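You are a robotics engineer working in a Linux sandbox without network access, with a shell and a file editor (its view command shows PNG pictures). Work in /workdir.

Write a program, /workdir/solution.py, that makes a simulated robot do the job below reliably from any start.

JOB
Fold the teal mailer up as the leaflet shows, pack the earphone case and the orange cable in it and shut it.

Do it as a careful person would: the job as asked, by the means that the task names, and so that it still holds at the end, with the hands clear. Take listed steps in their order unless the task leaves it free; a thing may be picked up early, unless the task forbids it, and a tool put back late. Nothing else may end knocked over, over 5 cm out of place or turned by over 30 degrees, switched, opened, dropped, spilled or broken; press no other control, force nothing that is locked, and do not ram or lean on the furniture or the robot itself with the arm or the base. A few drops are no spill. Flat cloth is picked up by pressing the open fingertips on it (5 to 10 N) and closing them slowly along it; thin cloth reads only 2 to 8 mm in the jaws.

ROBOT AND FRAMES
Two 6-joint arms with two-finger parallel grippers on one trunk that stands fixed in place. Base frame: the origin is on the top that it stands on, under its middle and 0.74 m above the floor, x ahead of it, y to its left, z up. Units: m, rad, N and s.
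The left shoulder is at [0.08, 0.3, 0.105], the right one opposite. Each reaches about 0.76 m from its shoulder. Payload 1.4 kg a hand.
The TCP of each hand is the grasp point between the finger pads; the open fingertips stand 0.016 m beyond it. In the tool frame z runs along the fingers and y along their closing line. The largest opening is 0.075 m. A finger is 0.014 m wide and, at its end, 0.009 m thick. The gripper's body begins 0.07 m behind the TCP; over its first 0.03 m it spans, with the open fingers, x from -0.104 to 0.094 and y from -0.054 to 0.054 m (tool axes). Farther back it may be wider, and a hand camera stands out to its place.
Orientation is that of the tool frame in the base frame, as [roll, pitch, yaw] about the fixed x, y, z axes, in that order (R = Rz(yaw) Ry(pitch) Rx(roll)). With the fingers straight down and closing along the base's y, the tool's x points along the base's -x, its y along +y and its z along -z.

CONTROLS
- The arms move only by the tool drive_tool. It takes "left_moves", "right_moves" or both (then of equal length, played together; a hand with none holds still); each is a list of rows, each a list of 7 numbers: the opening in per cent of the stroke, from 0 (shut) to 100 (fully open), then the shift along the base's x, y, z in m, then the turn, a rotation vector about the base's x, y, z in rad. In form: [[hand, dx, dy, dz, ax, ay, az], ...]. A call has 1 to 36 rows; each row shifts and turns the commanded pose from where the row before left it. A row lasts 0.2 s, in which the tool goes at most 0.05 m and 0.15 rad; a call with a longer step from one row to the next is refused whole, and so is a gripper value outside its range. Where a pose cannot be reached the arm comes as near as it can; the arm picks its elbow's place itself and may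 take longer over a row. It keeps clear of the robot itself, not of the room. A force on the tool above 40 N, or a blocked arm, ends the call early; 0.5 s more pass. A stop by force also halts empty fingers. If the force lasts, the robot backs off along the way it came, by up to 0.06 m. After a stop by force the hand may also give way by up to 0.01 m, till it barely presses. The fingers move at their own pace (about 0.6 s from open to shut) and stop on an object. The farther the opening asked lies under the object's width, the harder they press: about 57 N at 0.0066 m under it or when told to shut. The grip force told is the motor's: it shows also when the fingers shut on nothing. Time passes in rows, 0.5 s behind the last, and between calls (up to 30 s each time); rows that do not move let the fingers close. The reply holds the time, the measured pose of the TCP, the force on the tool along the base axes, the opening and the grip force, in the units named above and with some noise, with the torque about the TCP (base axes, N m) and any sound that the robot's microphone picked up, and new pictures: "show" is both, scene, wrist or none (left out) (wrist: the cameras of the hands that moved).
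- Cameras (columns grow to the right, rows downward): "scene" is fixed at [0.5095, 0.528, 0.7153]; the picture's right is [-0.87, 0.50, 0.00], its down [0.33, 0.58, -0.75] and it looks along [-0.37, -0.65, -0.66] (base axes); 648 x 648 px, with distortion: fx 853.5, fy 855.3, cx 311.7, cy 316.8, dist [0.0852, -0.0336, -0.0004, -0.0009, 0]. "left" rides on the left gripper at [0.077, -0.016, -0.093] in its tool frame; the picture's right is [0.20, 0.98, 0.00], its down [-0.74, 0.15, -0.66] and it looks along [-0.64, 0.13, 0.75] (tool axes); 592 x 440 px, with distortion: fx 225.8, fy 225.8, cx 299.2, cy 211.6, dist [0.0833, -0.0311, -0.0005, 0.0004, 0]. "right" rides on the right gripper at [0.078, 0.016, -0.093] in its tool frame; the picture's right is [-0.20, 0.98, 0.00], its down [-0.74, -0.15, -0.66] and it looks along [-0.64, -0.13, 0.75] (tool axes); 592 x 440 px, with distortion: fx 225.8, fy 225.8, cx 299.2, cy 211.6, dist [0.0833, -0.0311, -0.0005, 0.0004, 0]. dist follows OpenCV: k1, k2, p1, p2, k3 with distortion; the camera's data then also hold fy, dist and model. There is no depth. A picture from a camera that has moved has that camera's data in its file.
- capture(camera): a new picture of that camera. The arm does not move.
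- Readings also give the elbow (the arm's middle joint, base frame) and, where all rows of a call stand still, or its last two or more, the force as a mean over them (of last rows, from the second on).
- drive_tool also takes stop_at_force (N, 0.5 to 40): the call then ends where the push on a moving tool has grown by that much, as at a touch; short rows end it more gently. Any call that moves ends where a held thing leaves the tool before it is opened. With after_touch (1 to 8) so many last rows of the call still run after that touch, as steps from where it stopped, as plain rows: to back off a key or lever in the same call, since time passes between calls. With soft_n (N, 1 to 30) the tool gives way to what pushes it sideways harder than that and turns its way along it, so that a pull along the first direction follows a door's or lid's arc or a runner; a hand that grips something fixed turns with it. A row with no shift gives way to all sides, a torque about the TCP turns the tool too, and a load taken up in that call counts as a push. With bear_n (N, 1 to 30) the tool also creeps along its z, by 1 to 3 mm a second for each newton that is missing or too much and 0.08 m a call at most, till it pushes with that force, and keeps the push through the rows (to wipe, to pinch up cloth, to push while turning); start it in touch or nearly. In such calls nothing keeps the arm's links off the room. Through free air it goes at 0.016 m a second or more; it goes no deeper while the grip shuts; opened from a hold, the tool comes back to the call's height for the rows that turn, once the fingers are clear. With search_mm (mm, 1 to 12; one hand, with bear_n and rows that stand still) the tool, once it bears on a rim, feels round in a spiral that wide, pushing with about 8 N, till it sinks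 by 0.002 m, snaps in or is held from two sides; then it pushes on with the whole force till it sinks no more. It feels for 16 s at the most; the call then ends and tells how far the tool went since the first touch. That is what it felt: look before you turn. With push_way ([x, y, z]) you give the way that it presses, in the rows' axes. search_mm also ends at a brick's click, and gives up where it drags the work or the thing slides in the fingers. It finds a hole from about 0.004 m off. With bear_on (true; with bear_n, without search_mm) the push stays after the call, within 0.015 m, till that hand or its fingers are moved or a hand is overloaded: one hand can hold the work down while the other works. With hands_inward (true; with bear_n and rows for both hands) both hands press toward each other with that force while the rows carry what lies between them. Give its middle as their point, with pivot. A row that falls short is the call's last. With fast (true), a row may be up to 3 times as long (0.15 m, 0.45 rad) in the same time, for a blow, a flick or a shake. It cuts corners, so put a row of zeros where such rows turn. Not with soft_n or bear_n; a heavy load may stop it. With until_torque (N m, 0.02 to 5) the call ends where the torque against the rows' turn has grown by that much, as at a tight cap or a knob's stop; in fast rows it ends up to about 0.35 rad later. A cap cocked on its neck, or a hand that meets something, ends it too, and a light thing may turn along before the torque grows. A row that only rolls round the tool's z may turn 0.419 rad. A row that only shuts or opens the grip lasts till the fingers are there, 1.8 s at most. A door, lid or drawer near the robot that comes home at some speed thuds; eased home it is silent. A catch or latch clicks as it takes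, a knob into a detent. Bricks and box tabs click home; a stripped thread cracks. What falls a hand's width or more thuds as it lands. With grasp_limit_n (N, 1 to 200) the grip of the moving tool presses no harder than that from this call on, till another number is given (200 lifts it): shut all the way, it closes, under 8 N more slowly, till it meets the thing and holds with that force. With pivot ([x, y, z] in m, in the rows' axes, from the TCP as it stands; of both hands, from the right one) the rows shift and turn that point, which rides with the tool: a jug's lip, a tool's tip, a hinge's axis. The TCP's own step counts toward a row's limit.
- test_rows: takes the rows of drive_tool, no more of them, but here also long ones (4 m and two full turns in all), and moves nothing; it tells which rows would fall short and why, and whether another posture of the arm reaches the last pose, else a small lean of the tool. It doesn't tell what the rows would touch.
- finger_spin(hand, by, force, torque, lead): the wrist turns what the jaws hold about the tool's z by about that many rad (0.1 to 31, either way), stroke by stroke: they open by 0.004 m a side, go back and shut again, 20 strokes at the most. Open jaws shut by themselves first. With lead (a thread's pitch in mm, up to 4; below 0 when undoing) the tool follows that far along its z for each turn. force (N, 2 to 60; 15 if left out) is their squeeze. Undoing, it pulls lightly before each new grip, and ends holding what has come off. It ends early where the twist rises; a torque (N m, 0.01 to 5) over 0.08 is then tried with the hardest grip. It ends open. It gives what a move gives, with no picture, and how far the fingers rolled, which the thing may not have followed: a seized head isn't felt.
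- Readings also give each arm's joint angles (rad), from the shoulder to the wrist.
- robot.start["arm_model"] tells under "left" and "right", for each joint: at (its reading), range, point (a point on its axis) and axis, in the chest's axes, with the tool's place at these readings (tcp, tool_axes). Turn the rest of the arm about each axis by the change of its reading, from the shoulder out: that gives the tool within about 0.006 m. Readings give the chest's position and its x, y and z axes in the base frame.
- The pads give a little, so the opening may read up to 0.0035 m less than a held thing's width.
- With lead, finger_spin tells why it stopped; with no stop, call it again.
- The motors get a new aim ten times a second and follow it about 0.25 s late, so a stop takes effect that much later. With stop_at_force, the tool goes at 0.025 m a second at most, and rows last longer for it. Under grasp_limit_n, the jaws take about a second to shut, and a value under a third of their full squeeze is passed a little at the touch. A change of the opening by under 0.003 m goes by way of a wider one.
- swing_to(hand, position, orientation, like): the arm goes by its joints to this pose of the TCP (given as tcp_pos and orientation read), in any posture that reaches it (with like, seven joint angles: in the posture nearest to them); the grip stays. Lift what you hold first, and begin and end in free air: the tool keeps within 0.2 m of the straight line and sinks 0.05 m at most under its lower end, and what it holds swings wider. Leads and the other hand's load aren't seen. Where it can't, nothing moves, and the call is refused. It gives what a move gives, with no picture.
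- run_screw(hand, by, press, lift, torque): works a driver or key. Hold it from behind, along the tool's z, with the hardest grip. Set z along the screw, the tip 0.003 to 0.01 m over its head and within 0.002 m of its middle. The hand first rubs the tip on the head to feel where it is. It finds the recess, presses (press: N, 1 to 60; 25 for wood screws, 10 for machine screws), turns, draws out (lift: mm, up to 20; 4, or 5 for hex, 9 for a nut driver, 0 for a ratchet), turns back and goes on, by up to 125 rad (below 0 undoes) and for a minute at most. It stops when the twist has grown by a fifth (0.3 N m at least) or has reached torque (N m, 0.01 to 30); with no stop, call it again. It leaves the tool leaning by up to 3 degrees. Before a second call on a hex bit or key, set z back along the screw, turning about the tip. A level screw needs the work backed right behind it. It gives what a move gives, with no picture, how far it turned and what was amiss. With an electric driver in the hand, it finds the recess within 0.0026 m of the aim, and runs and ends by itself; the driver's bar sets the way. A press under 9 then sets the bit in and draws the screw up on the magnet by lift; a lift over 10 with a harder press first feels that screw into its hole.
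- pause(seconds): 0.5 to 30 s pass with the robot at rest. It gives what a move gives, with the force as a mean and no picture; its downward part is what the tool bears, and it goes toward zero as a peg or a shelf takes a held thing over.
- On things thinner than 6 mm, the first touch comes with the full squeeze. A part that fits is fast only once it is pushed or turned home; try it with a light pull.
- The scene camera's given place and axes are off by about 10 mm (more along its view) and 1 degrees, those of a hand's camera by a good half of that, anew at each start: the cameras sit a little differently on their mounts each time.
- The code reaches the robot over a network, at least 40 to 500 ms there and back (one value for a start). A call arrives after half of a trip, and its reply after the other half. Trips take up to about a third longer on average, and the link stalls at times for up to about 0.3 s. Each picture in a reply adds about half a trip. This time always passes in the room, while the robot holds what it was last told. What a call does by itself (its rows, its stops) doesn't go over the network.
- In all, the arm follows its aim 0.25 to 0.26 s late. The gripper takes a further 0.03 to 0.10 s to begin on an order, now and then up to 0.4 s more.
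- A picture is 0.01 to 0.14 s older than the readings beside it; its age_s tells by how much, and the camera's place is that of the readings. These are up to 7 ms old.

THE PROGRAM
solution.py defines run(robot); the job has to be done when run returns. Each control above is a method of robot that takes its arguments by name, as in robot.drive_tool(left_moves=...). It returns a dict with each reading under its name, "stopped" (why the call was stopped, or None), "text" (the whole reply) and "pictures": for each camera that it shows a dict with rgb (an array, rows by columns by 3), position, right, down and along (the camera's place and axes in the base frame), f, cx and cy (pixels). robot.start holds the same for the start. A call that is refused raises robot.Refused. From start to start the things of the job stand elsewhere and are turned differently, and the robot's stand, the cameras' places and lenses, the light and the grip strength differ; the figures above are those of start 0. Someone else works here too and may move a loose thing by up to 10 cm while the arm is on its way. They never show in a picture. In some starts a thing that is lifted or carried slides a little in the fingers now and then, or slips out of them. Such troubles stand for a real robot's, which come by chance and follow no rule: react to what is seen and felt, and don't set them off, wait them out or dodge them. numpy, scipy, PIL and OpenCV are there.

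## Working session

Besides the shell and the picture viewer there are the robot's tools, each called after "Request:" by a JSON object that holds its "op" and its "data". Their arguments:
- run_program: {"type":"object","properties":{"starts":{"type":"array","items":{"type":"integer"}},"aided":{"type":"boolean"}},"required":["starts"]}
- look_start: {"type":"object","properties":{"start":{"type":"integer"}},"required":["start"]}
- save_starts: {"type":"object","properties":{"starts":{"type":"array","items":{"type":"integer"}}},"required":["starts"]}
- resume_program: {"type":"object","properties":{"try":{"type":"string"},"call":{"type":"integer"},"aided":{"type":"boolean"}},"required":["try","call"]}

Start 0 reads:
t: 0.0
left_tcp_pos: [0.3984, 0.2957, 0.1122]
left_orientation: [-3.133, -0.014, 3.141]
left_wrist_force: [-0.4, -0.5, -0.1]
left_wrist_torque: [-0.04, 0.01, 0.0]
left_gripper_width: 0.0751
left_grasp_force: 0.1
left_joint angles: [0.007, 0.445, 0.0, 1.332, 1.379, 1.562, 0.007]
left_elbow: [0.1931, 0.2976, 0.3436]
right_tcp_pos: [0.3992, -0.2968, 0.1188]
right_orientation: [3.136, -0.026, 3.14]
right_wrist_force: [0.0, 0.3, -0.3]
right_wrist_torque: [-0.03, 0.01, 0.01]
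right_gripper_width: 0.075
right_grasp_force: 0.1
right_joint angles: [0.007, 0.463, 0.0, 1.283, 1.422, 1.566, 0.009]
right_elbow: [0.1986, -0.3, 0.3401]
chest position: [-0.0, 0.0002, 0.1051]
chest axes: [[1.0, 0.0, 0.0], [0.0, 1.0, 0.0], [0.0, 0.0, 1.0]]
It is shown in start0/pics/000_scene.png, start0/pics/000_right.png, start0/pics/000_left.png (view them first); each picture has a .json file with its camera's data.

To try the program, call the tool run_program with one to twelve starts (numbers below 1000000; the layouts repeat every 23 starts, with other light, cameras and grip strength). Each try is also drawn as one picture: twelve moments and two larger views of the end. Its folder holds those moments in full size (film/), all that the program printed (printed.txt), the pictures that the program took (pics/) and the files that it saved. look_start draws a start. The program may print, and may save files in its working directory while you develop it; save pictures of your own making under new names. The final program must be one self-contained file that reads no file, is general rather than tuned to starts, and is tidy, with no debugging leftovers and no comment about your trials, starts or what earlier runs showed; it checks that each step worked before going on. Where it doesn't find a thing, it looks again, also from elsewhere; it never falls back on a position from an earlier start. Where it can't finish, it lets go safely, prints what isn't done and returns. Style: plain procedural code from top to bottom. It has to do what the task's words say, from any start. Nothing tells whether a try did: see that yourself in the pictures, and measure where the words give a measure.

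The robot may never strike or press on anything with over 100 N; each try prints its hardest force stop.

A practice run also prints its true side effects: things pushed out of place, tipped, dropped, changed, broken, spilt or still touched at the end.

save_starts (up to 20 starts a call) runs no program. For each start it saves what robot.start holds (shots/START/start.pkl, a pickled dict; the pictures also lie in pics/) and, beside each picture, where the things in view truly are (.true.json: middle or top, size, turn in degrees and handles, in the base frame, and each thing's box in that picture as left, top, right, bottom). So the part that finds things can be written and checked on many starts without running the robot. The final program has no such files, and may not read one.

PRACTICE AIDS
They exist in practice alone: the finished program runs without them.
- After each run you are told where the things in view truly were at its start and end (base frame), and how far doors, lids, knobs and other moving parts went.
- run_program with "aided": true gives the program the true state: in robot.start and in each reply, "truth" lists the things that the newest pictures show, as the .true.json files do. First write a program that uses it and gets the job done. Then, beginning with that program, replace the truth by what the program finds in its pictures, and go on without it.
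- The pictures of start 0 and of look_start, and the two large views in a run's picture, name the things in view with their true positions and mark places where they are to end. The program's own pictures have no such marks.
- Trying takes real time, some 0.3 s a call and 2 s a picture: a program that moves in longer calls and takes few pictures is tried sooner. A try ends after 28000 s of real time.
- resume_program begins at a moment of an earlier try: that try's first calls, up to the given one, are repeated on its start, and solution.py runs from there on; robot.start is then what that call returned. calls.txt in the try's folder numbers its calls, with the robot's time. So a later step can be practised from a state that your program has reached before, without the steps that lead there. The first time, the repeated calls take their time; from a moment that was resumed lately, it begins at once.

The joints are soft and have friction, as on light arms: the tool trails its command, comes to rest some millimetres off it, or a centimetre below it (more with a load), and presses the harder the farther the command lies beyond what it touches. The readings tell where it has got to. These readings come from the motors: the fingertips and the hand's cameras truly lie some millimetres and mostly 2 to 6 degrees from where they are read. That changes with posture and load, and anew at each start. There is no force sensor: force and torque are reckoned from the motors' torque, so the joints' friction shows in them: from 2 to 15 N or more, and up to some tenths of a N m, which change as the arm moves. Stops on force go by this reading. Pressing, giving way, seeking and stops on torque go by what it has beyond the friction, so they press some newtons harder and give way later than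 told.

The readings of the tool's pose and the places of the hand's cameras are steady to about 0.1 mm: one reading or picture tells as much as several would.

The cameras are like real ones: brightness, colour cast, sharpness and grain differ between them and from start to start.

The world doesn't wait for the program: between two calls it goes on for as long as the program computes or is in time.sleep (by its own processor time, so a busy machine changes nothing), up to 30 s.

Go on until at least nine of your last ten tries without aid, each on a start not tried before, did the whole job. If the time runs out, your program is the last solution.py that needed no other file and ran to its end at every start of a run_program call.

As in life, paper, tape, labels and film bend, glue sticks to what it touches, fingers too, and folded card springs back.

```bash
cd /workdir; ls -laR . | head -50; cat start0/pics/*.json; nproc; free -g; python3 -V
```

```text
.:
total 16
drwxr-xr-x  4 agent agent 4096 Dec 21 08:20 .
drwxr-xr-x 22 root  root  4096 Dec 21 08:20 ..
drwxr-xr-x  2 agent agent 4096 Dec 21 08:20 pics
drwxr-xr-x  3 agent agent 4096 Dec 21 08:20 start0

./pics:
total 8
drwxr-xr-x 2 agent agent 4096 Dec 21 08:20 .
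drwxr-xr-x 4 agent agent 4096 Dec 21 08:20 ..

./start0:
total 12
drwxr-xr-x 3 agent agent 4096 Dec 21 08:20 .
drwxr-xr-x 4 agent agent 4096 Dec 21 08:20 ..
drwxr-xr-x 2 agent agent 4096 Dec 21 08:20 pics

./start0/pics:
total 1108
drwxr-xr-x 2 agent agent   4096 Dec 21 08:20 .
drwxr-xr-x 3 agent agent   4096 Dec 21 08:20 ..
-rw-r--r-- 1 agent agent    278 Jan  1  1970 000_left.json
-rw-r--r-- 1 agent agent 268434 Jan  1  1970 000_left.png
-rw-r--r-- 1 agent agent    279 Jan  1  1970 000_right.json
-rw-r--r-- 1 agent agent 261989 Jan  1  1970 000_right.png
-rw-r--r-- 1 agent agent    276 Jan  1  1970 000_scene.json
-rw-r--r-- 1 agent agent 580895 Jan  1  1970 000_scene.png
{"position": [0.3221, 0.2802, 0.2069], "right": [-0.2011, 0.9796, -0.0058], "down": [0.7477, 0.1572, 0.6451], "along": [0.6328, 0.1254, -0.7641], "f": 225.8, "cx": 299.2, "cy": 211.6, "fy": 225.8, "dist": [0.0833, -0.0311, -0.0005, 0.0004, 0], "model": "radial", "age_s": 0.041}{"position": [0.3234, -0.2816, 0.2155], "right": [0.2061, 0.9785, -0.0003], "down": [0.7543, -0.1587, 0.637], "along": [0.6233, -0.1315, -0.7708], "f": 225.8, "cx": 299.2, "cy": 211.6, "fy": 225.8, "dist": [0.0833, -0.0311, -0.0005, 0.0004, 0], "model": "radial", "age_s": 0.042}{"position": [0.5095, 0.528, 0.7153], "right": [-0.868, 0.4966, 0.0], "down": [0.3298, 0.5765, -0.7476], "along": [-0.3713, -0.6489, -0.6641], "f": 853.5, "cx": 311.7, "cy": 316.8, "fy": 855.3, "dist": [0.0852, -0.0336, -0.0004, -0.0009, 0], "model": "radial", "age_s": 0.018}2
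               total        used        free      shared  buff/cache   available
Mem:               3           0           3           0           0           3
Swap:              0           0           0
Python 3.13.15
```

View /workdir/start0/pics/000_scene.png

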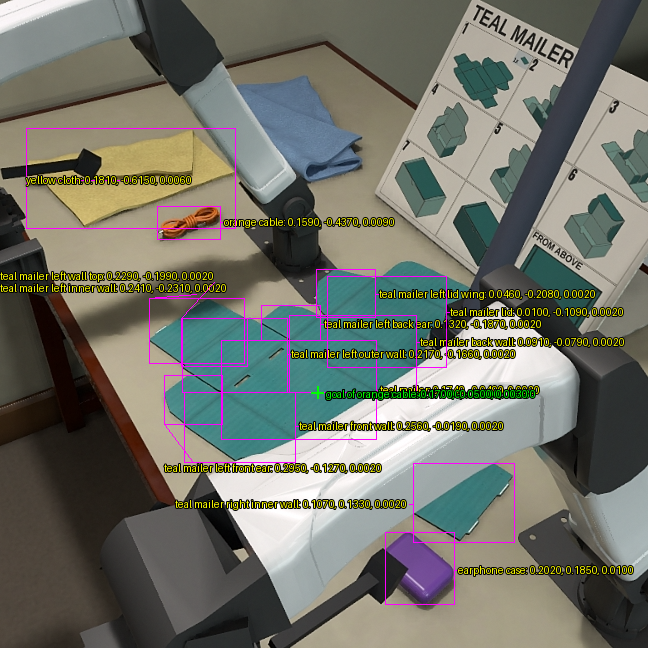

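View /workdir/start0/pics/000_left.png

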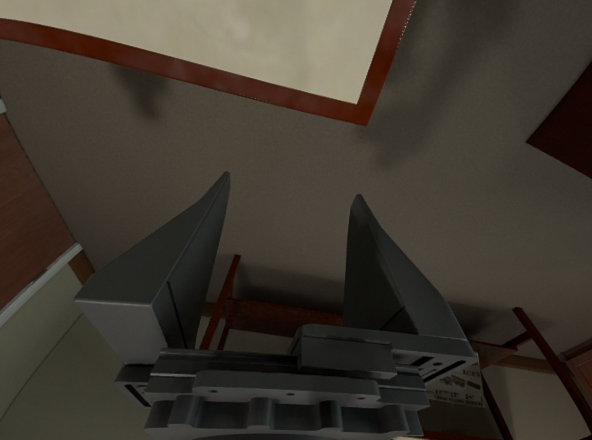

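View /workdir/start0/pics/000_right.png

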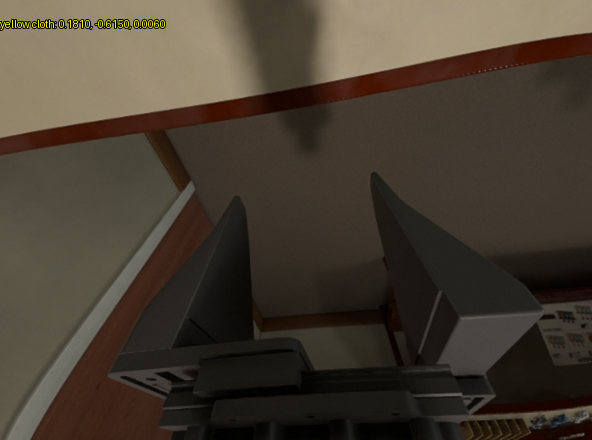

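Request:
{"op": "save_starts", "data": {"starts": [0,1,2,3,4,5,6,7,8,9,10,11]}}

```text
shots/0: start.pkl, pics/000_scene.true.json, pics/000_right.true.json, pics/000_left.true.json
shots/1: start.pkl, pics/000_scene.true.json, pics/000_right.true.json, pics/000_left.true.json
shots/2: start.pkl, pics/000_scene.true.json, pics/000_right.true.json, pics/000_left.true.json
shots/3: start.pkl, pics/000_scene.true.json, pics/000_right.true.json, pics/000_left.true.json
shots/4: start.pkl, pics/000_scene.true.json, pics/000_right.true.json, pics/000_left.true.json
shots/5: start.pkl, pics/000_scene.true.json, pics/000_right.true.json, pics/000_left.true.json
shots/6: start.pkl, pics/000_scene.true.json, pics/000_right.true.json, pics/000_left.true.json
shots/7: start.pkl, pics/000_scene.true.json, pics/000_right.true.json, pics/000_left.true.json
shots/8: start.pkl, pics/000_scene.true.json, pics/000_right.true.json, pics/000_left.true.json
shots/9: start.pkl, pics/000_scene.true.json, pics/000_right.true.json, pics/000_left.true.json
shots/10: start.pkl, pics/000_scene.true.json, pics/000_right.true.json, pics/000_left.true.json
shots/11: start.pkl, pics/000_scene.true.json, pics/000_right.true.json, pics/000_left.true.json
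```

Request:
{"op": "look_start", "data": {"start": 1}}

```text
t: 0.0
left_tcp_pos: [0.2331, 0.6121, 0.1109]
left_orientation: [3.122, 0.003, -3.136]
left_wrist_force: [-0.8, -0.5, 0.5]
left_wrist_torque: [0.03, -0.05, -0.01]
left_gripper_width: 0.0752
left_grasp_force: 0.1
left_joint angles: [-0.96, 0.403, 0.0, 1.393, 1.326, 1.58, -0.955]
left_elbow: [0.1315, 0.3988, 0.348]
right_tcp_pos: [0.3984, -0.2964, 0.1192]
right_orientation: [3.136, -0.03, 3.138]
right_wrist_force: [0.5, 0.1, 0.2]
right_wrist_torque: [-0.01, 0.03, -0.04]
right_gripper_width: 0.0748
right_grasp_force: 0.1
right_joint angles: [0.007, 0.463, 0.0, 1.281, 1.428, 1.566, 0.009]
right_elbow: [0.1986, -0.2976, 0.342]
chest position: [-0.0001, -0.0001, 0.105]
chest axes: [[1.0, 0.0, 0.0], [0.0, 1.0, 0.0], [0.0, 0.0, 1.0]]
pictures: runs/002_start1/pics/000_scene.png, runs/002_start1/pics/000_right.png, runs/002_start1/pics/000_left.png
```

```bash
cd /workdir; ls shots/0 shots/0/pics; python3 -c "
import json
for s in [0,1]:
  d=json.load(open(f'shots/{s}/pics/000_scene.true.json'))
  print(type(d))
  for x in (d if isinstance(d,list) else d.items()): print(x)
"
python3 -c "
import pickle
d=pickle.load(open('shots/0/start.pkl','rb'))
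for k,v in d.items():
  if k!='pictures': print(k, v)
for k,v in d['pictures'].items(): print(k,{a:b for a,b in v.items() if a!='rgb'})
"; pip list 2>/dev/null
```

```text
shots/0:
pics
start.pkl

shots/0/pics:
000_left.json
000_left.png
000_left.true.json
000_right.json
000_right.png
000_right.true.json
000_scene.json
000_scene.png
000_scene.true.json
<class 'dict'>
('time_s', 0.0)
('things', [{'name': 'teal mailer', 'centre': [0.174, -0.049, 0.002], 'size': [0.186, 0.113, 0.003], 'yaw': 110.0, 'tilt': 0, 'foot_top_z': [0.0, 0.003], 'box': [221, 340, 376, 439]}, {'name': 'earphone case', 'centre': [0.202, 0.185, 0.01], 'size': [0.062, 0.046, 0.02], 'yaw': 103.0, 'tilt': 0, 'foot_top_z': [0.0, 0.02], 'box': [385, 532, 454, 604]}, {'name': 'teal mailer inside', 'top': [0.17, -0.05, 0.003], 'size': [0.142, 0.086], 'yaw': 110.0}, {'name': 'orange cable', 'centre': [0.159, -0.437, 0.009], 'size': [0.102, 0.029, 0.019], 'yaw': -174.0, 'tilt': 0, 'foot_top_z': [0.0, 0.019], 'box': [157, 206, 220, 239]}, {'name': 'teal mailer left inner wall', 'centre': [0.241, -0.231, 0.002], 'handles': [[0.249, -0.253, 0.002]], 'moves': 'turns', 'axis': [-0.94, -0.35, 0.0], 'pivot': [0.23, -0.202, 0.002], 'now': 0.0, 'shut_open': [90.0, 0.0], 'box': [149, 298, 244, 363]}, {'name': 'teal mailer left wall top', 'centre': [0.229, -0.199, 0.002], 'moves': 'turns', 'axis': [-0.94, -0.35, 0.0], 'pivot': [0.228, -0.196, 0.002], 'now': 0.0, 'shut_open': [90.0, 0.0], 'box': [181, 318, 247, 366]}, {'name': 'teal mailer left front ear', 'centre': [0.295, -0.127, 0.002], 'handles': [[0.298, -0.147, 0.002]], 'moves': 'turns', 'axis': [-0.94, -0.35, 0.0], 'pivot': [0.288, -0.103, 0.002], 'now': -0.0, 'shut_open': [90.0, 0.0], 'box': [164, 375, 222, 424]}, {'name': 'teal mailer left outer wall', 'centre':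 [0.217, -0.166, 0.002], 'moves': 'turns', 'axis': [-0.94, -0.35, 0.0], 'pivot': [0.206, -0.137, 0.002], 'now': -0.0, 'shut_open': [90.0, 0.0], 'box': [182, 318, 287, 392]}, {'name': 'teal mailer left back ear', 'centre': [0.132, -0.187, 0.002], 'handles': [[0.143, -0.204, 0.002]], 'moves': 'turns', 'axis': [-0.94, -0.35, 0.0], 'pivot': [0.122, -0.164, 0.002], 'now': 0.0, 'shut_open': [90.0, 0.0], 'box': [261, 305, 320, 340]}, {'name': 'teal mailer front wall', 'centre': [0.256, -0.019, 0.002], 'moves': 'turns', 'axis': [0.35, -0.94, 0.0], 'pivot': [0.227, -0.03, 0.002], 'now': 0.0, 'shut_open': [90.0, 0.0], 'box': [184, 392, 295, 462]}, {'name': 'teal mailer right inner wall', 'centre': [0.107, 0.133, 0.002], 'handles': [[0.099, 0.155, 0.002]], 'moves': 'turns', 'axis': [0.94, 0.35, 0.0], 'pivot': [0.118, 0.104, 0.002], 'now': 0.0, 'shut_open': [90.0, 0.0], 'box': [413, 463, 514, 542]}, {'name': 'teal mailer left lid wing', 'centre': [0.046, -0.208, 0.002], 'handles': [[0.043, -0.233, 0.002]], 'moves': 'turns', 'axis': [-0.94, -0.35, 0.0], 'pivot': [0.04, -0.186, 0.002], 'now': 0.0, 'shut_open': [90.0, 0.0], 'box': [316, 269, 375, 317]}, {'name': 'teal mailer back wall', 'centre': [0.091, -0.079, 0.002], 'moves': 'turns', 'axis': [-0.35, 0.94, 0.0], 'pivot': [0.121, -0.069, 0.002], 'now': -0.0, 'shut_open': [90.0, 0.0], 'box': [289, 315, 416, 392]}, {'name': 'yellow cloth', 'centre': [0.181, -0.615, 0.006], 'corners': [[0.04, -0.533, 0.003], [0.048, -0.66, 0.005], [0.31, -0.7, 0.016], [0.289, -0.511, 0.003]], 'top_z': 0.019, 'box': [26, 128, 235, 228]}, {'name': 'teal mailer lid', 'centre': [0.01, -0.109, 0.002], 'moves': 'turns', 'axis': [-0.35, 0.94, 0.0], 'pivot': [0.062, -0.09, 0.002], 'now': -0.0, 'shut_open': [90.0, 0.0], 'box': [327, 276, 446, 367]}])
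<class 'dict'>
('time_s', 0.0)
('things', [{'name': 'teal mailer', 'centre': [0.215, 0.088, 0.002], 'size': [0.186, 0.113, 0.003], 'yaw': 58.0, 'tilt': 0, 'foot_top_z': [0.0, 0.003], 'box': [241, 345, 369, 415]}, {'name': 'earphone case', 'centre': [0.202, 0.36, 0.01], 'size': [0.062, 0.046, 0.02], 'yaw': 111.0, 'tilt': 0, 'foot_top_z': [0.0, 0.02], 'box': [387, 281, 418, 309]}, {'name': 'teal mailer inside', 'top': [0.212, 0.09, 0.003], 'size': [0.142, 0.086], 'yaw': 58.0}, {'name': 'yellow cloth', 'centre': [0.181, -0.465, 0.006], 'corners': [[0.04, -0.383, 0.003], [0.048, -0.51, 0.005], [0.31, -0.55, 0.016], [0.289, -0.361, 0.003]], 'top_z': 0.019, 'box': [-32, 509, 73, 661]}, {'name': 'teal mailer left front ear', 'centre': [0.227, -0.055, 0.002], 'handles': [[0.213, -0.07, 0.002]], 'moves': 'turns', 'axis': [-0.85, 0.53, 0.0], 'pivot': [0.242, -0.035, 0.002], 'now': -0.0, 'shut_open': [90.0, 0.0], 'box': [220, 416, 261, 449]}, {'name': 'teal mailer right lid wing', 'centre': [0.124, 0.271, 0.002], 'handles': [[0.126, 0.296, 0.002]], 'moves': 'turns', 'axis': [0.85, -0.53, 0.0], 'pivot': [0.113, 0.25, 0.002], 'now': 0.0, 'shut_open': [90.0, 0.0], 'box': [322, 287, 356, 322]}, {'name': 'teal mailer front wall', 'centre': [0.289, 0.041, 0.002], 'moves': 'turns', 'axis': [-0.53, -0.85, 0.0], 'pivot': [0.263, 0.058, 0.002], 'now': 0.0, 'shut_open': [90.0, 0.0], 'box': [254, 394, 380, 448]}, {'name': 'teal mailer right inner wall', 'centre': [0.319, 0.252, 0.002], 'handles': [[0.331, 0.272, 0.002]], 'moves': 'turns', 'axis': [0.85, -0.53, 0.0], 'pivot': [0.302, 0.226, 0.002], 'now': 0.0, 'shut_open': [90.0, 0.0], 'box': [390, 336, 446, 386]}, {'name': 'teal mailer left inner wall', 'centre': [0.112, -0.076, 0.002], 'handles': [[0.099, -0.096, 0.002]], 'moves': 'turns', 'axis':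 [-0.85, 0.53, 0.0], 'pivot': [0.128, -0.05, 0.002], 'now': 0.0, 'shut_open': [90.0, 0.0], 'box': [159, 370, 206, 425]}, {'name': 'teal mailer left wall top', 'centre': [0.13, -0.047, 0.002], 'moves': 'turns', 'axis': [-0.85, 0.53, 0.0], 'pivot': [0.132, -0.044, 0.002], 'now': 0.0, 'shut_open': [90.0, 0.0], 'box': [199, 370, 210, 422]}, {'name': 'teal mailer right back ear', 'centre': [0.203, 0.232, 0.002], 'handles': [[0.217, 0.246, 0.002]], 'moves': 'turns', 'axis': [0.85, -0.53, 0.0], 'pivot': [0.188, 0.212, 0.002], 'now': 0.0, 'shut_open': [90.0, 0.0], 'box': [339, 320, 376, 345]}, {'name': 'teal mailer left outer wall', 'centre': [0.149, -0.018, 0.002], 'moves': 'turns', 'axis': [-0.85, 0.53, 0.0], 'pivot': [0.165, 0.009, 0.002], 'now': -0.0, 'shut_open': [90.0, 0.0], 'box': [202, 362, 253, 423]}, {'name': 'teal mailer right wall top', 'centre': [0.301, 0.223, 0.002], 'moves': 'turns', 'axis': [0.85, -0.53, 0.0], 'pivot': [0.299, 0.22, 0.002], 'now': 0.0, 'shut_open': [90.0, 0.0], 'box': [386, 340, 410, 387]}, {'name': 'teal mailer right outer wall', 'centre': [0.282, 0.194, 0.002], 'moves': 'turns', 'axis': [0.85, -0.53, 0.0], 'pivot': [0.265, 0.167, 0.002], 'now': -0.0, 'shut_open': [90.0, 0.0], 'box': [350, 339, 408, 395]}])
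stopped None
text t: 0.0
left_tcp_pos: [0.3984, 0.2957, 0.1122]
left_orientation: [-3.133, -0.014, 3.141]
left_wrist_force: [-0.4, -0.5, -0.1]
left_wrist_torque: [-0.04, 0.01, 0.0]
left_gripper_width: 0.0751
left_grasp_force: 0.1
left_joint angles: [0.007, 0.445, 0.0, 1.332, 1.379, 1.562, 0.007]
left_elbow: [0.1931, 0.2976, 0.3436]
right_tcp_pos: [0.3992, -0.2968, 0.1188]
right_orientation: [3.136, -0.026, 3.14]
right_wrist_force: [0.0, 0.3, -0.3]
right_wrist_torque: [-0.03, 0.01, 0.01]
right_gripper_width: 0.075
right_grasp_force: 0.1
right_joint angles: [0.007, 0.463, 0.0, 1.283, 1.422, 1.566, 0.009]
right_elbow: [0.1986, -0.3, 0.3401]
chest position: [-0.0, 0.0002, 0.1051]
chest axes: [[1.0, 0.0, 0.0], [0.0, 1.0, 0.0], [0.0, 0.0, 1.0]]
t 0.0
left_tcp_pos [0.3984, 0.2957, 0.1122]
left_orientation [-3.133, -0.014, 3.141]
left_wrist_force [-0.4, -0.5, -0.1]
left_wrist_torque [-0.04, 0.01, 0.0]
left_gripper_width 0.0751
left_grasp_force 0.1
left_joint angles [0.007, 0.445, 0.0, 1.332, 1.379, 1.562, 0.007]
left_elbow [0.1931, 0.2976, 0.3436]
right_tcp_pos [0.3992, -0.2968, 0.1188]
right_orientation [3.136, -0.026, 3.14]
right_wrist_force [0.0, 0.3, -0.3]
right_wrist_torque [-0.03, 0.01, 0.01]
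right_gripper_width 0.075
right_grasp_force 0.1
right_joint angles [0.007, 0.463, 0.0, 1.283, 1.422, 1.566, 0.009]
right_elbow [0.1986, -0.3, 0.3401]
chest position [-0.0, 0.0002, 0.1051]
chest axes [[1.0, 0.0, 0.0], [0.0, 1.0, 0.0], [0.0, 0.0, 1.0]]
arm_model {'left': {'at': [0.00698, 0.44541, 0.0, 1.33186, 1.37881, 1.56155, 0.00628], 'range': [[-2.58309, 3.01942], [-1.53589, 2.05949], [0.0, 0.0], [0.03491, 3.05433], [-1.53589, 1.53589], [0.03491, 3.10669], [-2.05949, 2.05949]], 'point': [[0.06, 0.3, -0.0409], [0.08, 0.2998, 0.0], [0.08, 0.2998, 0.0], [0.1937, 0.2991, 0.2383], [0.4458, 0.2973, 0.2468], [0.4842, 0.2971, 0.1722], [0.4442, 0.297, 0.1375]], 'axis': [[0.0, 0.0, -1.0], [0.0069, 1.0, 0.0], [0.0, 0.0, 0.0], [0.0069, 1.0, 0.0], [0.0069, 1.0, 0.0], [0.9999, -0.0069, -0.0145], [0.0145, 0.0091, 0.9999]], 'slides': [False, False, False, False, False, False, False], 'tcp': [0.3983, 0.2959, 0.0072], 'tool_axes': [[-0.9999, 0.0007, 0.0145], [0.0005, 1.0, -0.0091], [-0.0145, -0.0091, -0.9999]]}, 'right': {'at': [0.00611, 0.46251, 0.0, 1.28282, 1.42262, 1.56608, 0.00803], 'range': [[-2.58309, 3.01942], [-1.53589, 2.05949], [0.0, 0.0], [0.03491, 3.05433], [-1.53589, 1.53589], [0.03491, 3.10669], [-2.05949, 2.05949]], 'point': [[0.06, -0.3, -0.0409], [0.08, -0.2999, 0.0], [0.08, -0.2999, 0.0], [0.1978, -0.2991, 0.2363], [0.4495, -0.2976, 0.2529], [0.487, -0.2974, 0.1779], [0.4466, -0.2975, 0.1436]], 'axis': [[0.0, 0.0, 1.0], [-0.0062, 1.0, 0.0], [0.0, 0.0, 0.0], [-0.0062, 1.0, 0.0], [-0.0062, 1.0, 0.0], [-0.9996, -0.0062, 0.0262], [-0.0263, 0.0045, -0.9996]], 'slides': [False, False, False, False, False, False, False], 'tcp': [0.3992, -0.2968, 0.0138], 'tool_axes': [[-0.9997, 0.0018, 0.0263], [0.0019, 1.0, 0.0045], [-0.0263, 0.0045, -0.9996]]}}
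scene {'position': array([0.5095, 0.528 , 0.7153]), 'right': array([-0.868 ,  0.4966,  0.    ]), 'down': array([ 0.3298,  0.5765, -0.7476]), 'along': array([-0.3713, -0.6489, -0.6641]), 'f': 853.5, 'cx': 311.7, 'cy': 316.8, 'fy': 855.3, 'dist': array([ 0.0852, -0.0336, -0.0004, -0.0009,  0.    ]), 'model': 'radial', 'age_s': 0.018}
right {'position': array([ 0.3234, -0.2816,  0.2155]), 'right': array([ 2.061e-01,  9.785e-01, -3.000e-04]), 'down': array([ 0.7543, -0.1587,  0.637 ]), 'along': array([ 0.6233, -0.1315, -0.7708]), 'f': 225.8, 'cx': 299.2, 'cy': 211.6, 'fy': 225.8, 'dist': array([ 0.0833, -0.0311, -0.0005,  0.0004,  0.    ]), 'model': 'radial', 'age_s': 0.042}
left {'position': array([0.3221, 0.2802, 0.2069]), 'right': array([-0.2011,  0.9796, -0.0058]), 'down': array([0.7477, 0.1572, 0.6451]), 'along': array([ 0.6328,  0.1254, -0.7641]), 'f': 225.8, 'cx': 299.2, 'cy': 211.6, 'fy': 225.8, 'dist': array([ 0.0833, -0.0311, -0.0005,  0.0004,  0.    ]), 'model': 'radial', 'age_s': 0.041}
```

```bash
cd /workdir; python3 -c "
from PIL import Image
import pickle
W=Image.new('RGB',(648*3,648*2))
for j in range(2):
  for i in range(6):
    d=pickle.load(open(f'shots/{j*6+i}/start.pkl','rb'))
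    W.paste(Image.fromarray(d['pictures']['scene']['rgb']),((i%3)*648,(i//3)*648))
  W.save(f'/tmp/m{j}.png')
"
```

```text
(no output)
```

View /tmp/m0.png

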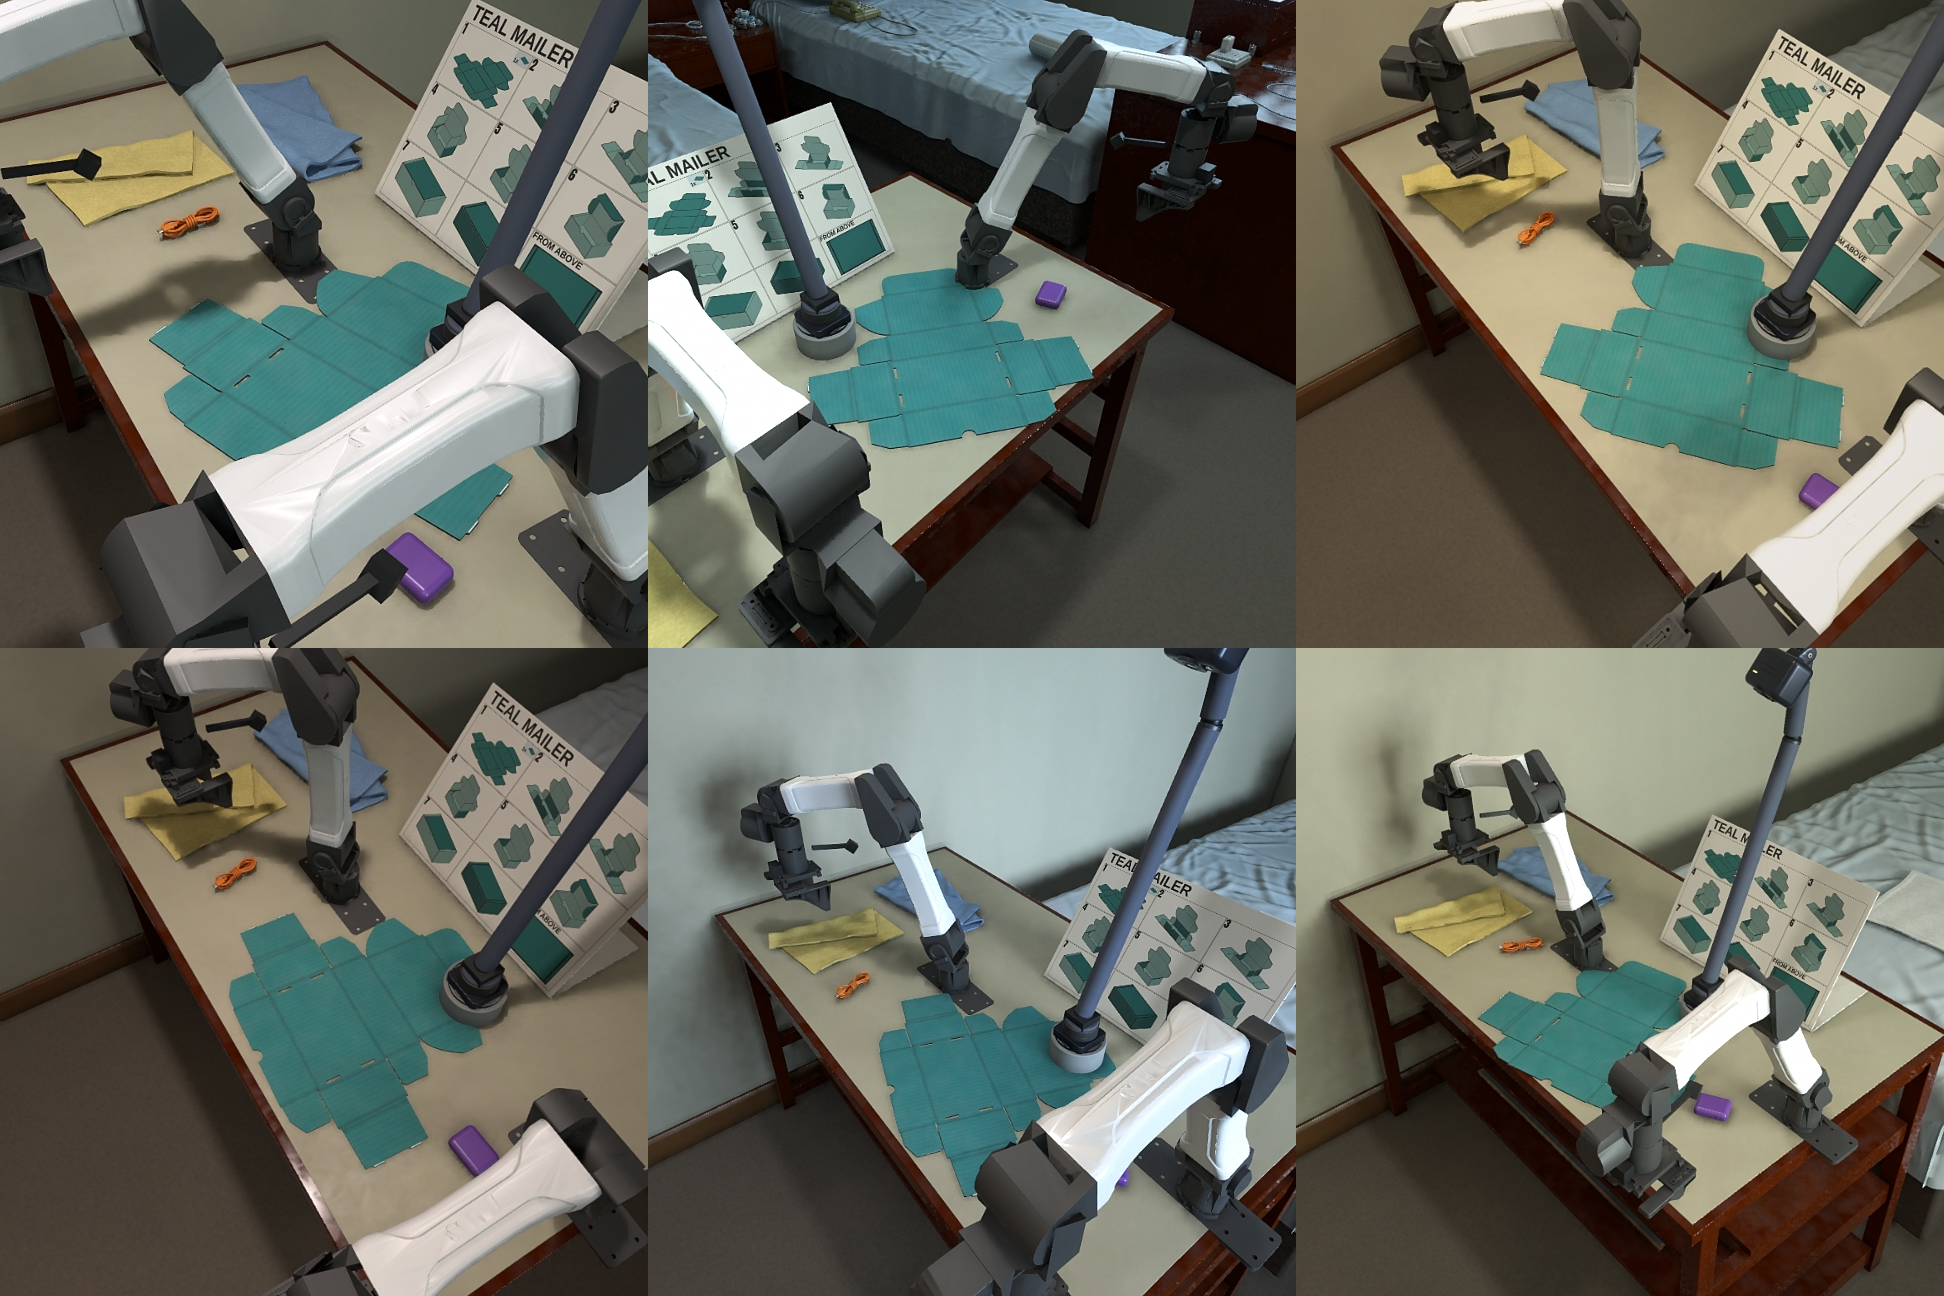

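View /tmp/m1.png

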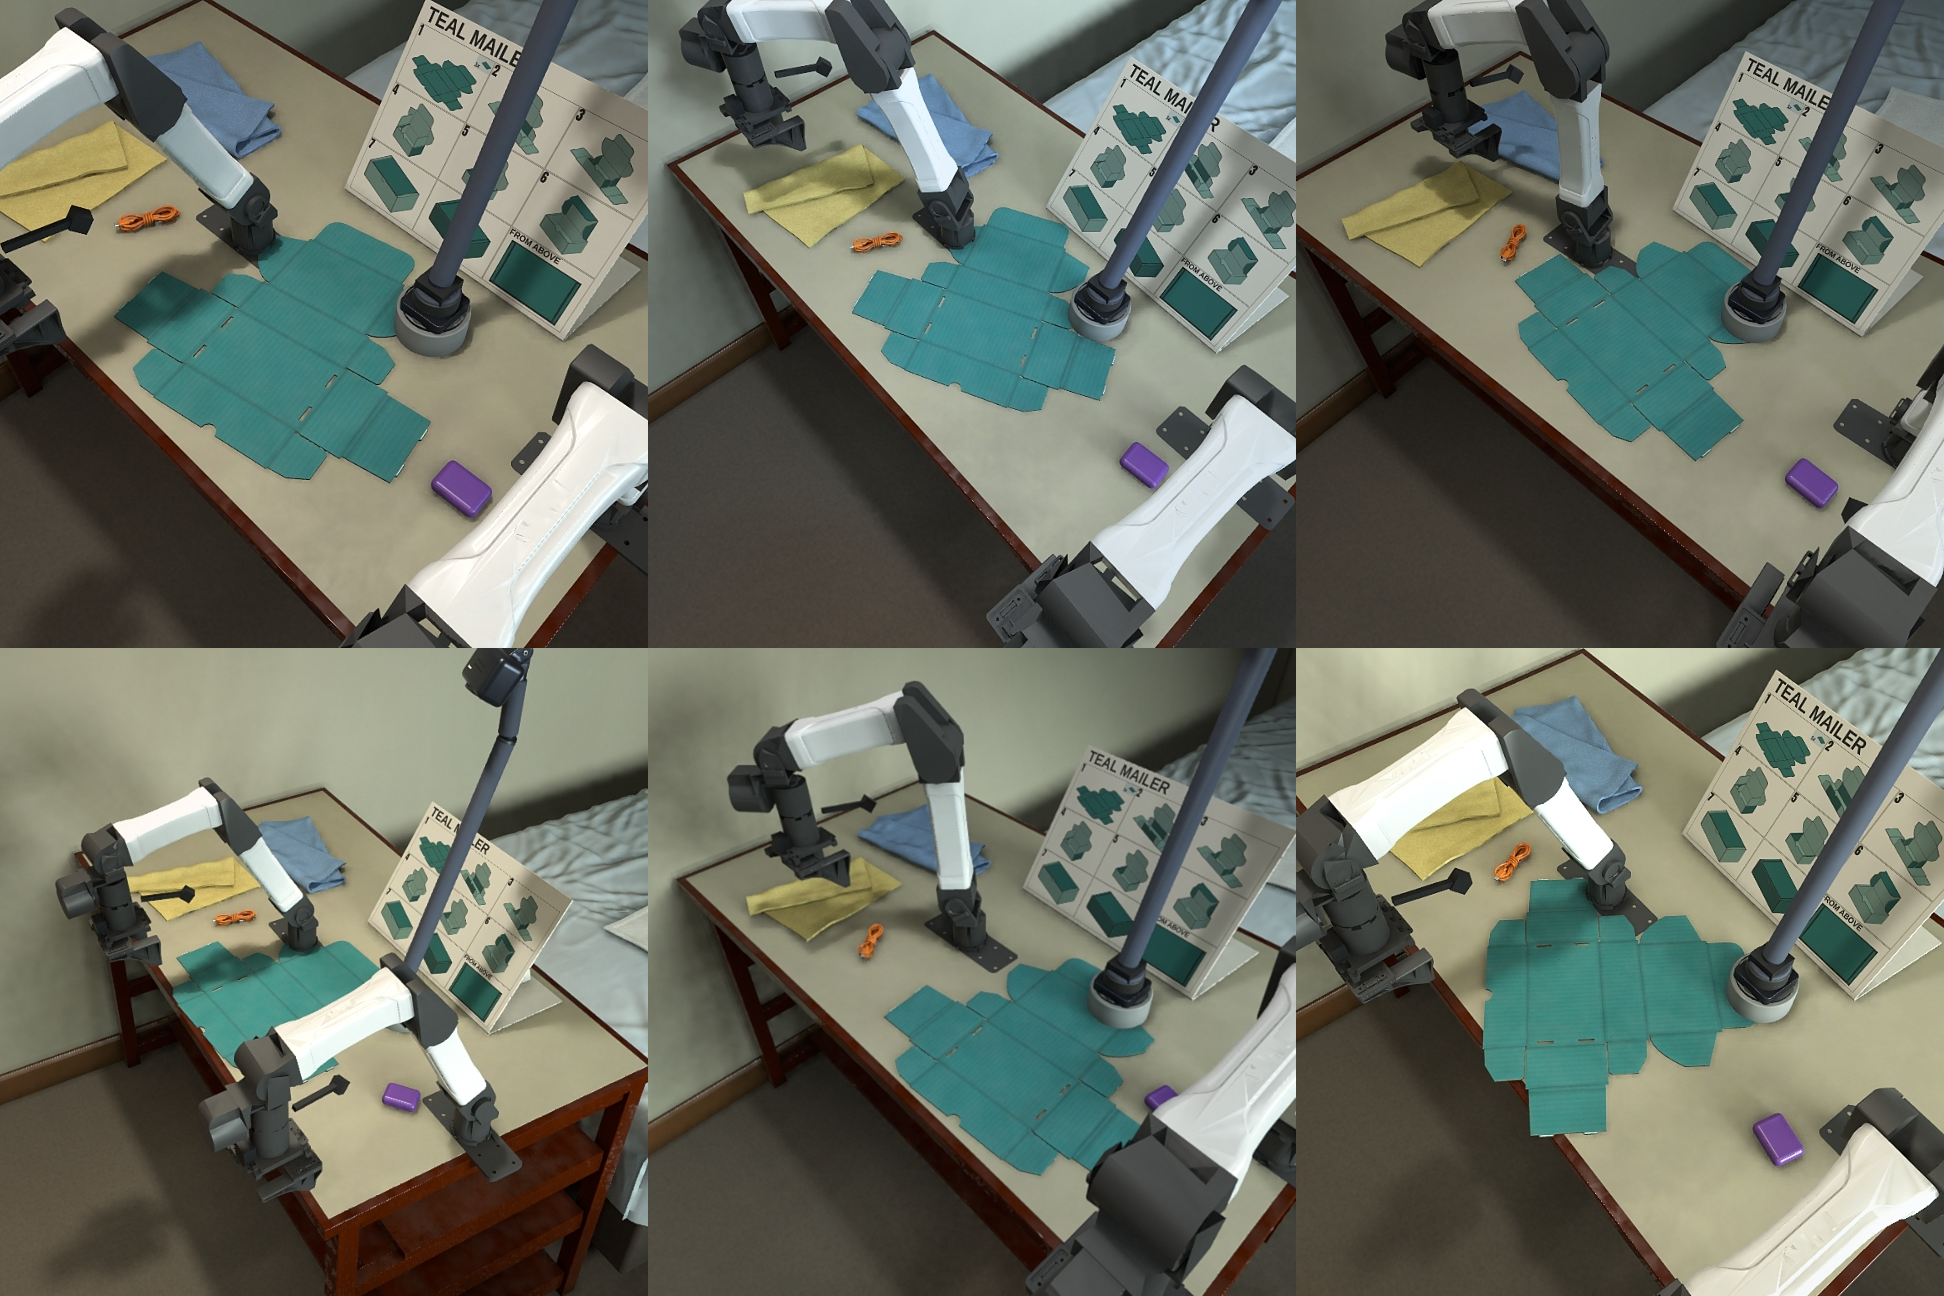

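Request:
{"op": "save_starts", "data": {"starts": [12,13,14,15,16,17,18,19,20,21,22]}}

```text
shots/12: start.pkl, pics/000_scene.true.json, pics/000_right.true.json, pics/000_left.true.json
shots/13: start.pkl, pics/000_scene.true.json, pics/000_right.true.json, pics/000_left.true.json
shots/14: start.pkl, pics/000_scene.true.json, pics/000_right.true.json, pics/000_left.true.json
shots/15: start.pkl, pics/000_scene.true.json, pics/000_right.true.json, pics/000_left.true.json
shots/16: start.pkl, pics/000_scene.true.json, pics/000_right.true.json, pics/000_left.true.json
shots/17: start.pkl, pics/000_scene.true.json, pics/000_right.true.json, pics/000_left.true.json
shots/18: start.pkl, pics/000_scene.true.json, pics/000_right.true.json, pics/000_left.true.json
shots/19: start.pkl, pics/000_scene.true.json, pics/000_right.true.json, pics/000_left.true.json
shots/20: start.pkl, pics/000_scene.true.json, pics/000_right.true.json, pics/000_left.true.json
shots/21: start.pkl, pics/000_scene.true.json, pics/000_right.true.json, pics/000_left.true.json
shots/22: start.pkl, pics/000_scene.true.json, pics/000_right.true.json, pics/000_left.true.json
```

```bash
cd /workdir; python3 -c "
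import json,pickle
for s in range(23):
  T={}
  for c in ['scene','left','right']:
    for x in json.load(open(f'shots/{s}/pics/000_{c}.true.json'))['things']: T[x['name']]=x
  d=pickle.load(open(f'shots/{s}/start.pkl','rb'))
  g=lambda n:(T[n]['centre'],T[n].get('yaw'),T[n].get('size')) if n in T else None
  print(s,g('teal mailer'),g('earphone case'),g('orange cable'))
  print('    ',d['left_tcp_pos'],d['right_tcp_pos'],d['pictures']['scene']['position'],d['pictures']['scene']['f'],[n for n in T if 'teal' not in n])
"
python3 -c "
from PIL import Image
import pickle
W=Image.new('RGB',(648*3,648*2))
for j in range(2):
  for i in range(6):
    if 12+j*6+i>22: continue
    d=pickle.load(open(f'shots/{12+j*6+i}/start.pkl','rb'))
    W.paste(Image.fromarray(d['pictures']['scene']['rgb']),((i%3)*648,(i//3)*648))
  W.save(f'/tmp/m{j}.png')
"
```

```text
0 ([0.174, -0.049, 0.002], 110.0, [0.186, 0.113, 0.003]) ([0.202, 0.185, 0.01], 103.0, [0.062, 0.046, 0.02]) ([0.159, -0.437, 0.009], -174.0, [0.102, 0.029, 0.019])
     [0.3984, 0.2957, 0.1122] [0.3992, -0.2968, 0.1188] [0.5095 0.528  0.7153] 853.5 ['earphone case', 'orange cable', 'yellow cloth']
1 ([0.215, 0.088, 0.002], 58.0, [0.186, 0.113, 0.003]) ([0.202, 0.36, 0.01], 111.0, [0.062, 0.046, 0.02]) None
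     [0.2331, 0.6121, 0.1109] [0.3984, -0.2964, 0.1192] [ 0.7018 -0.3878  0.7297] 629.8 ['earphone case', 'yellow cloth']
2 ([0.172, -0.02, 0.002], 127.0, [0.186, 0.113, 0.003]) ([0.153, 0.23, 0.01], 104.0, [0.062, 0.046, 0.02]) ([0.181, -0.431, 0.009], -164.0, [0.102, 0.029, 0.019])
     [0.3986, 0.2965, 0.1126] [0.205, -0.5194, 0.1184] [0.5817 0.3215 0.8585] 656.1 ['earphone case', 'orange cable', 'yellow cloth', 'blue towel']
3 ([0.227, -0.077, 0.002], 86.0, [0.186, 0.113, 0.003]) ([0.152, 0.198, 0.01], 94.0, [0.062, 0.046, 0.02]) ([0.21, -0.423, 0.009], -168.0, [0.102, 0.029, 0.019])
     [0.3973, 0.2965, 0.1122] [0.1788, -0.5322, 0.1188] [0.4743 0.3252 0.9093] 657.0 ['earphone case', 'orange cable', 'yellow cloth', 'blue towel']
4 ([0.212, -0.09, 0.002], 70.0, [0.186, 0.113, 0.003]) ([0.141, 0.194, 0.01], 129.0, [0.062, 0.046, 0.02]) ([0.242, -0.416, 0.009], -162.0, [0.102, 0.029, 0.019])
     [0.3933, 0.2961, 0.1156] [0.2042, -0.624, 0.1175] [0.6191 0.4603 0.735 ] 552.0 ['earphone case', 'orange cable', 'yellow cloth', 'blue towel']
5 ([0.24, -0.095, 0.002], 106.0, [0.186, 0.113, 0.003]) ([0.168, 0.185, 0.01], 120.0, [0.062, 0.046, 0.02]) ([0.144, -0.433, 0.009], 154.0, [0.102, 0.029, 0.019])
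     [0.3995, 0.2962, 0.1097] [0.0761, -0.6614, 0.1055] [1.025  0.9135 1.1875] 883.2 ['earphone case', 'orange cable', 'yellow cloth', 'blue towel']
6 ([0.208, -0.114, 0.002], 101.0, [0.186, 0.113, 0.003]) ([0.165, 0.182, 0.01], 92.0, [0.062, 0.046, 0.02]) ([0.152, -0.439, 0.009], 156.0, [0.102, 0.029, 0.019])
     [0.3983, 0.2963, 0.1112] [0.3985, -0.2964, 0.1175] [0.5746 0.3357 0.8429] 758.3 ['earphone case', 'orange cable']
7 ([0.171, -0.112, 0.002], 116.0, [0.186, 0.113, 0.003]) ([0.153, 0.225, 0.01], 95.0, [0.062, 0.046, 0.02]) ([0.188, -0.385, 0.009], 154.0, [0.102, 0.029, 0.019])
     [0.3972, 0.2964, 0.1125] [0.1885, -0.6301, 0.1179] [0.5721 0.2852 0.9149] 616.7 ['earphone case', 'orange cable', 'yellow cloth', 'blue towel']
8 ([0.185, -0.133, 0.002], 81.0, [0.186, 0.113, 0.003]) ([0.196, 0.221, 0.01], 85.0, [0.062, 0.046, 0.02]) ([0.142, -0.425, 0.009], -155.0, [0.102, 0.029, 0.019])
     [0.3971, 0.2959, 0.112] [0.0673, -0.5709, 0.1134] [0.6691 0.246  0.8583] 638.2 ['earphone case', 'orange cable', 'yellow cloth', 'blue towel']
9 ([0.25, -0.163, 0.002], 95.0, [0.186, 0.113, 0.003]) ([0.128, 0.187, 0.01], 129.0, [0.062, 0.046, 0.02]) ([0.155, -0.442, 0.009], 168.0, [0.102, 0.029, 0.019])
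     [0.3979, 0.2963, 0.1124] [0.3991, -0.2967, 0.1188] [0.794  1.0324 1.1868] 883.2 ['earphone case', 'orange cable', 'yellow cloth']
10 ([0.232, -0.033, 0.002], 95.0, [0.186, 0.113, 0.003]) ([0.114, 0.174, 0.01], 78.0, [0.062, 0.046, 0.02]) ([0.206, -0.419, 0.009], -145.0, [0.102, 0.029, 0.019])
     [0.397, 0.2969, 0.115] [0.1979, -0.5225, 0.1214] [0.6721 0.3669 0.7598] 612.6 ['earphone case', 'orange cable', 'yellow cloth', 'blue towel']
11 ([0.231, -0.186, 0.002], 55.0, [0.186, 0.113, 0.003]) ([0.147, 0.177, 0.01], 77.0, [0.062, 0.046, 0.02]) ([0.149, -0.448, 0.009], -159.0, [0.102, 0.029, 0.019])
     [0.3996, 0.2963, 0.1027] [0.3984, -0.2969, 0.119] [0.5354 0.3041 0.8885] 702.7 ['earphone case', 'orange cable']
12 ([0.22, -0.061, 0.002], 79.0, [0.186, 0.113, 0.003]) ([0.196, 0.227, 0.01], 74.0, [0.062, 0.046, 0.02]) ([0.254, -0.411, 0.009], -178.0, [0.102, 0.029, 0.019])
     [0.3985, 0.2962, 0.1125] [0.2008, -0.5225, 0.1182] [0.525  0.4614 0.7818] 640.8 ['earphone case', 'orange cable', 'yellow cloth', 'blue towel']
13 ([0.227, -0.117, 0.002], 98.0, [0.186, 0.113, 0.003]) ([0.14, 0.186, 0.01], 88.0, [0.062, 0.046, 0.02]) ([0.196, -0.425, 0.009], -176.0, [0.102, 0.029, 0.019])
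     [0.3973, 0.2959, 0.1135] [0.1876, -0.6311, 0.1191] [0.8882 0.8701 1.3249] 883.2 ['earphone case', 'orange cable', 'yellow cloth', 'blue towel']
14 ([0.239, -0.132, 0.002], 124.0, [0.186, 0.113, 0.003]) ([0.205, 0.201, 0.01], 113.0, [0.062, 0.046, 0.02]) ([0.211, -0.439, 0.009], -172.0, [0.102, 0.029, 0.019])
     [0.3988, 0.2961, 0.1123] [0.1884, -0.6294, 0.1177] [0.763  0.9452 1.3242] 883.2 ['earphone case', 'orange cable', 'yellow cloth', 'blue towel']
15 ([0.247, 0.07, 0.002], 121.0, [0.186, 0.113, 0.003]) ([0.208, 0.341, 0.01], 81.0, [0.062, 0.046, 0.02]) ([0.255, -0.263, 0.009], 170.0, [0.102, 0.029, 0.019])
     [0.3973, 0.2961, 0.1119] [0.3984, -0.2965, 0.1189] [0.5844 0.6283 1.1621] 790.0 ['earphone case', 'orange cable', 'yellow cloth']
16 ([0.182, -0.076, 0.002], 77.0, [0.186, 0.113, 0.003]) ([0.148, 0.215, 0.01], 98.0, [0.062, 0.046, 0.02]) ([0.228, -0.438, 0.009], 178.0, [0.102, 0.029, 0.019])
     [0.394, 0.297, 0.1163] [0.1698, -0.5383, 0.1217] [ 0.6662 -0.2275  1.3372] 852.3 ['earphone case', 'orange cable', 'yellow cloth', 'blue towel']
17 ([0.151, -0.102, 0.002], 113.0, [0.186, 0.113, 0.003]) ([0.151, 0.207, 0.01], 90.0, [0.062, 0.046, 0.02]) ([0.187, -0.385, 0.009], 162.0, [0.102, 0.029, 0.019])
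     [0.3935, 0.2967, 0.1138] [0.1877, -0.6305, 0.118] [0.4551 0.8142 0.9968] 883.2 ['earphone case', 'orange cable', 'yellow cloth', 'blue towel']
18 ([0.192, -0.151, 0.002], 69.0, [0.186, 0.113, 0.003]) None ([0.213, -0.431, 0.009], -179.0, [0.102, 0.029, 0.019])
     [0.3973, 0.2963, 0.1075] [0.1609, -0.5402, 0.1274] [0.5573 0.4236 0.798 ] 654.0 ['orange cable', 'yellow cloth', 'blue towel']
19 ([0.257, -0.153, 0.002], 69.0, [0.186, 0.113, 0.003]) ([0.131, 0.174, 0.01], 73.0, [0.062, 0.046, 0.02]) ([0.136, -0.447, 0.009], -179.0, [0.102, 0.029, 0.019])
     [0.3984, 0.2963, 0.1041] [0.4027, -0.2963, 0.1327] [1.0194 0.8982 1.17  ] 883.2 ['earphone case', 'orange cable']
20 ([0.191, -0.044, 0.002], 64.0, [0.186, 0.113, 0.003]) ([0.157, 0.198, 0.01], 109.0, [0.062, 0.046, 0.02]) ([0.184, -0.409, 0.009], 170.0, [0.102, 0.029, 0.019])
     [0.3962, 0.2963, 0.1124] [0.1936, -0.5265, 0.1184] [0.7223 0.8961 1.3705] 883.2 ['earphone case', 'orange cable', 'yellow cloth', 'blue towel']
21 ([0.245, -0.119, 0.002], 109.0, [0.186, 0.113, 0.003]) ([0.174, 0.173, 0.01], 111.0, [0.062, 0.046, 0.02]) ([0.136, -0.423, 0.009], 153.0, [0.102, 0.029, 0.019])
     [0.3989, 0.2965, 0.1124] [0.0671, -0.5705, 0.1131] [0.7555 0.4575 1.1446] 883.2 ['earphone case', 'orange cable', 'yellow cloth', 'blue towel']
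22 ([0.205, -0.06, 0.002], 91.0, [0.186, 0.113, 0.003]) ([0.115, 0.187, 0.01], 81.0, [0.062, 0.046, 0.02]) ([0.161, -0.43, 0.009], 148.0, [0.102, 0.029, 0.019])
     [0.3981, 0.2961, 0.1152] [0.1032, -0.6421, 0.1224] [0.4977 0.3581 0.9066] 695.1 ['earphone case', 'orange cable', 'yellow cloth', 'blue towel']
```

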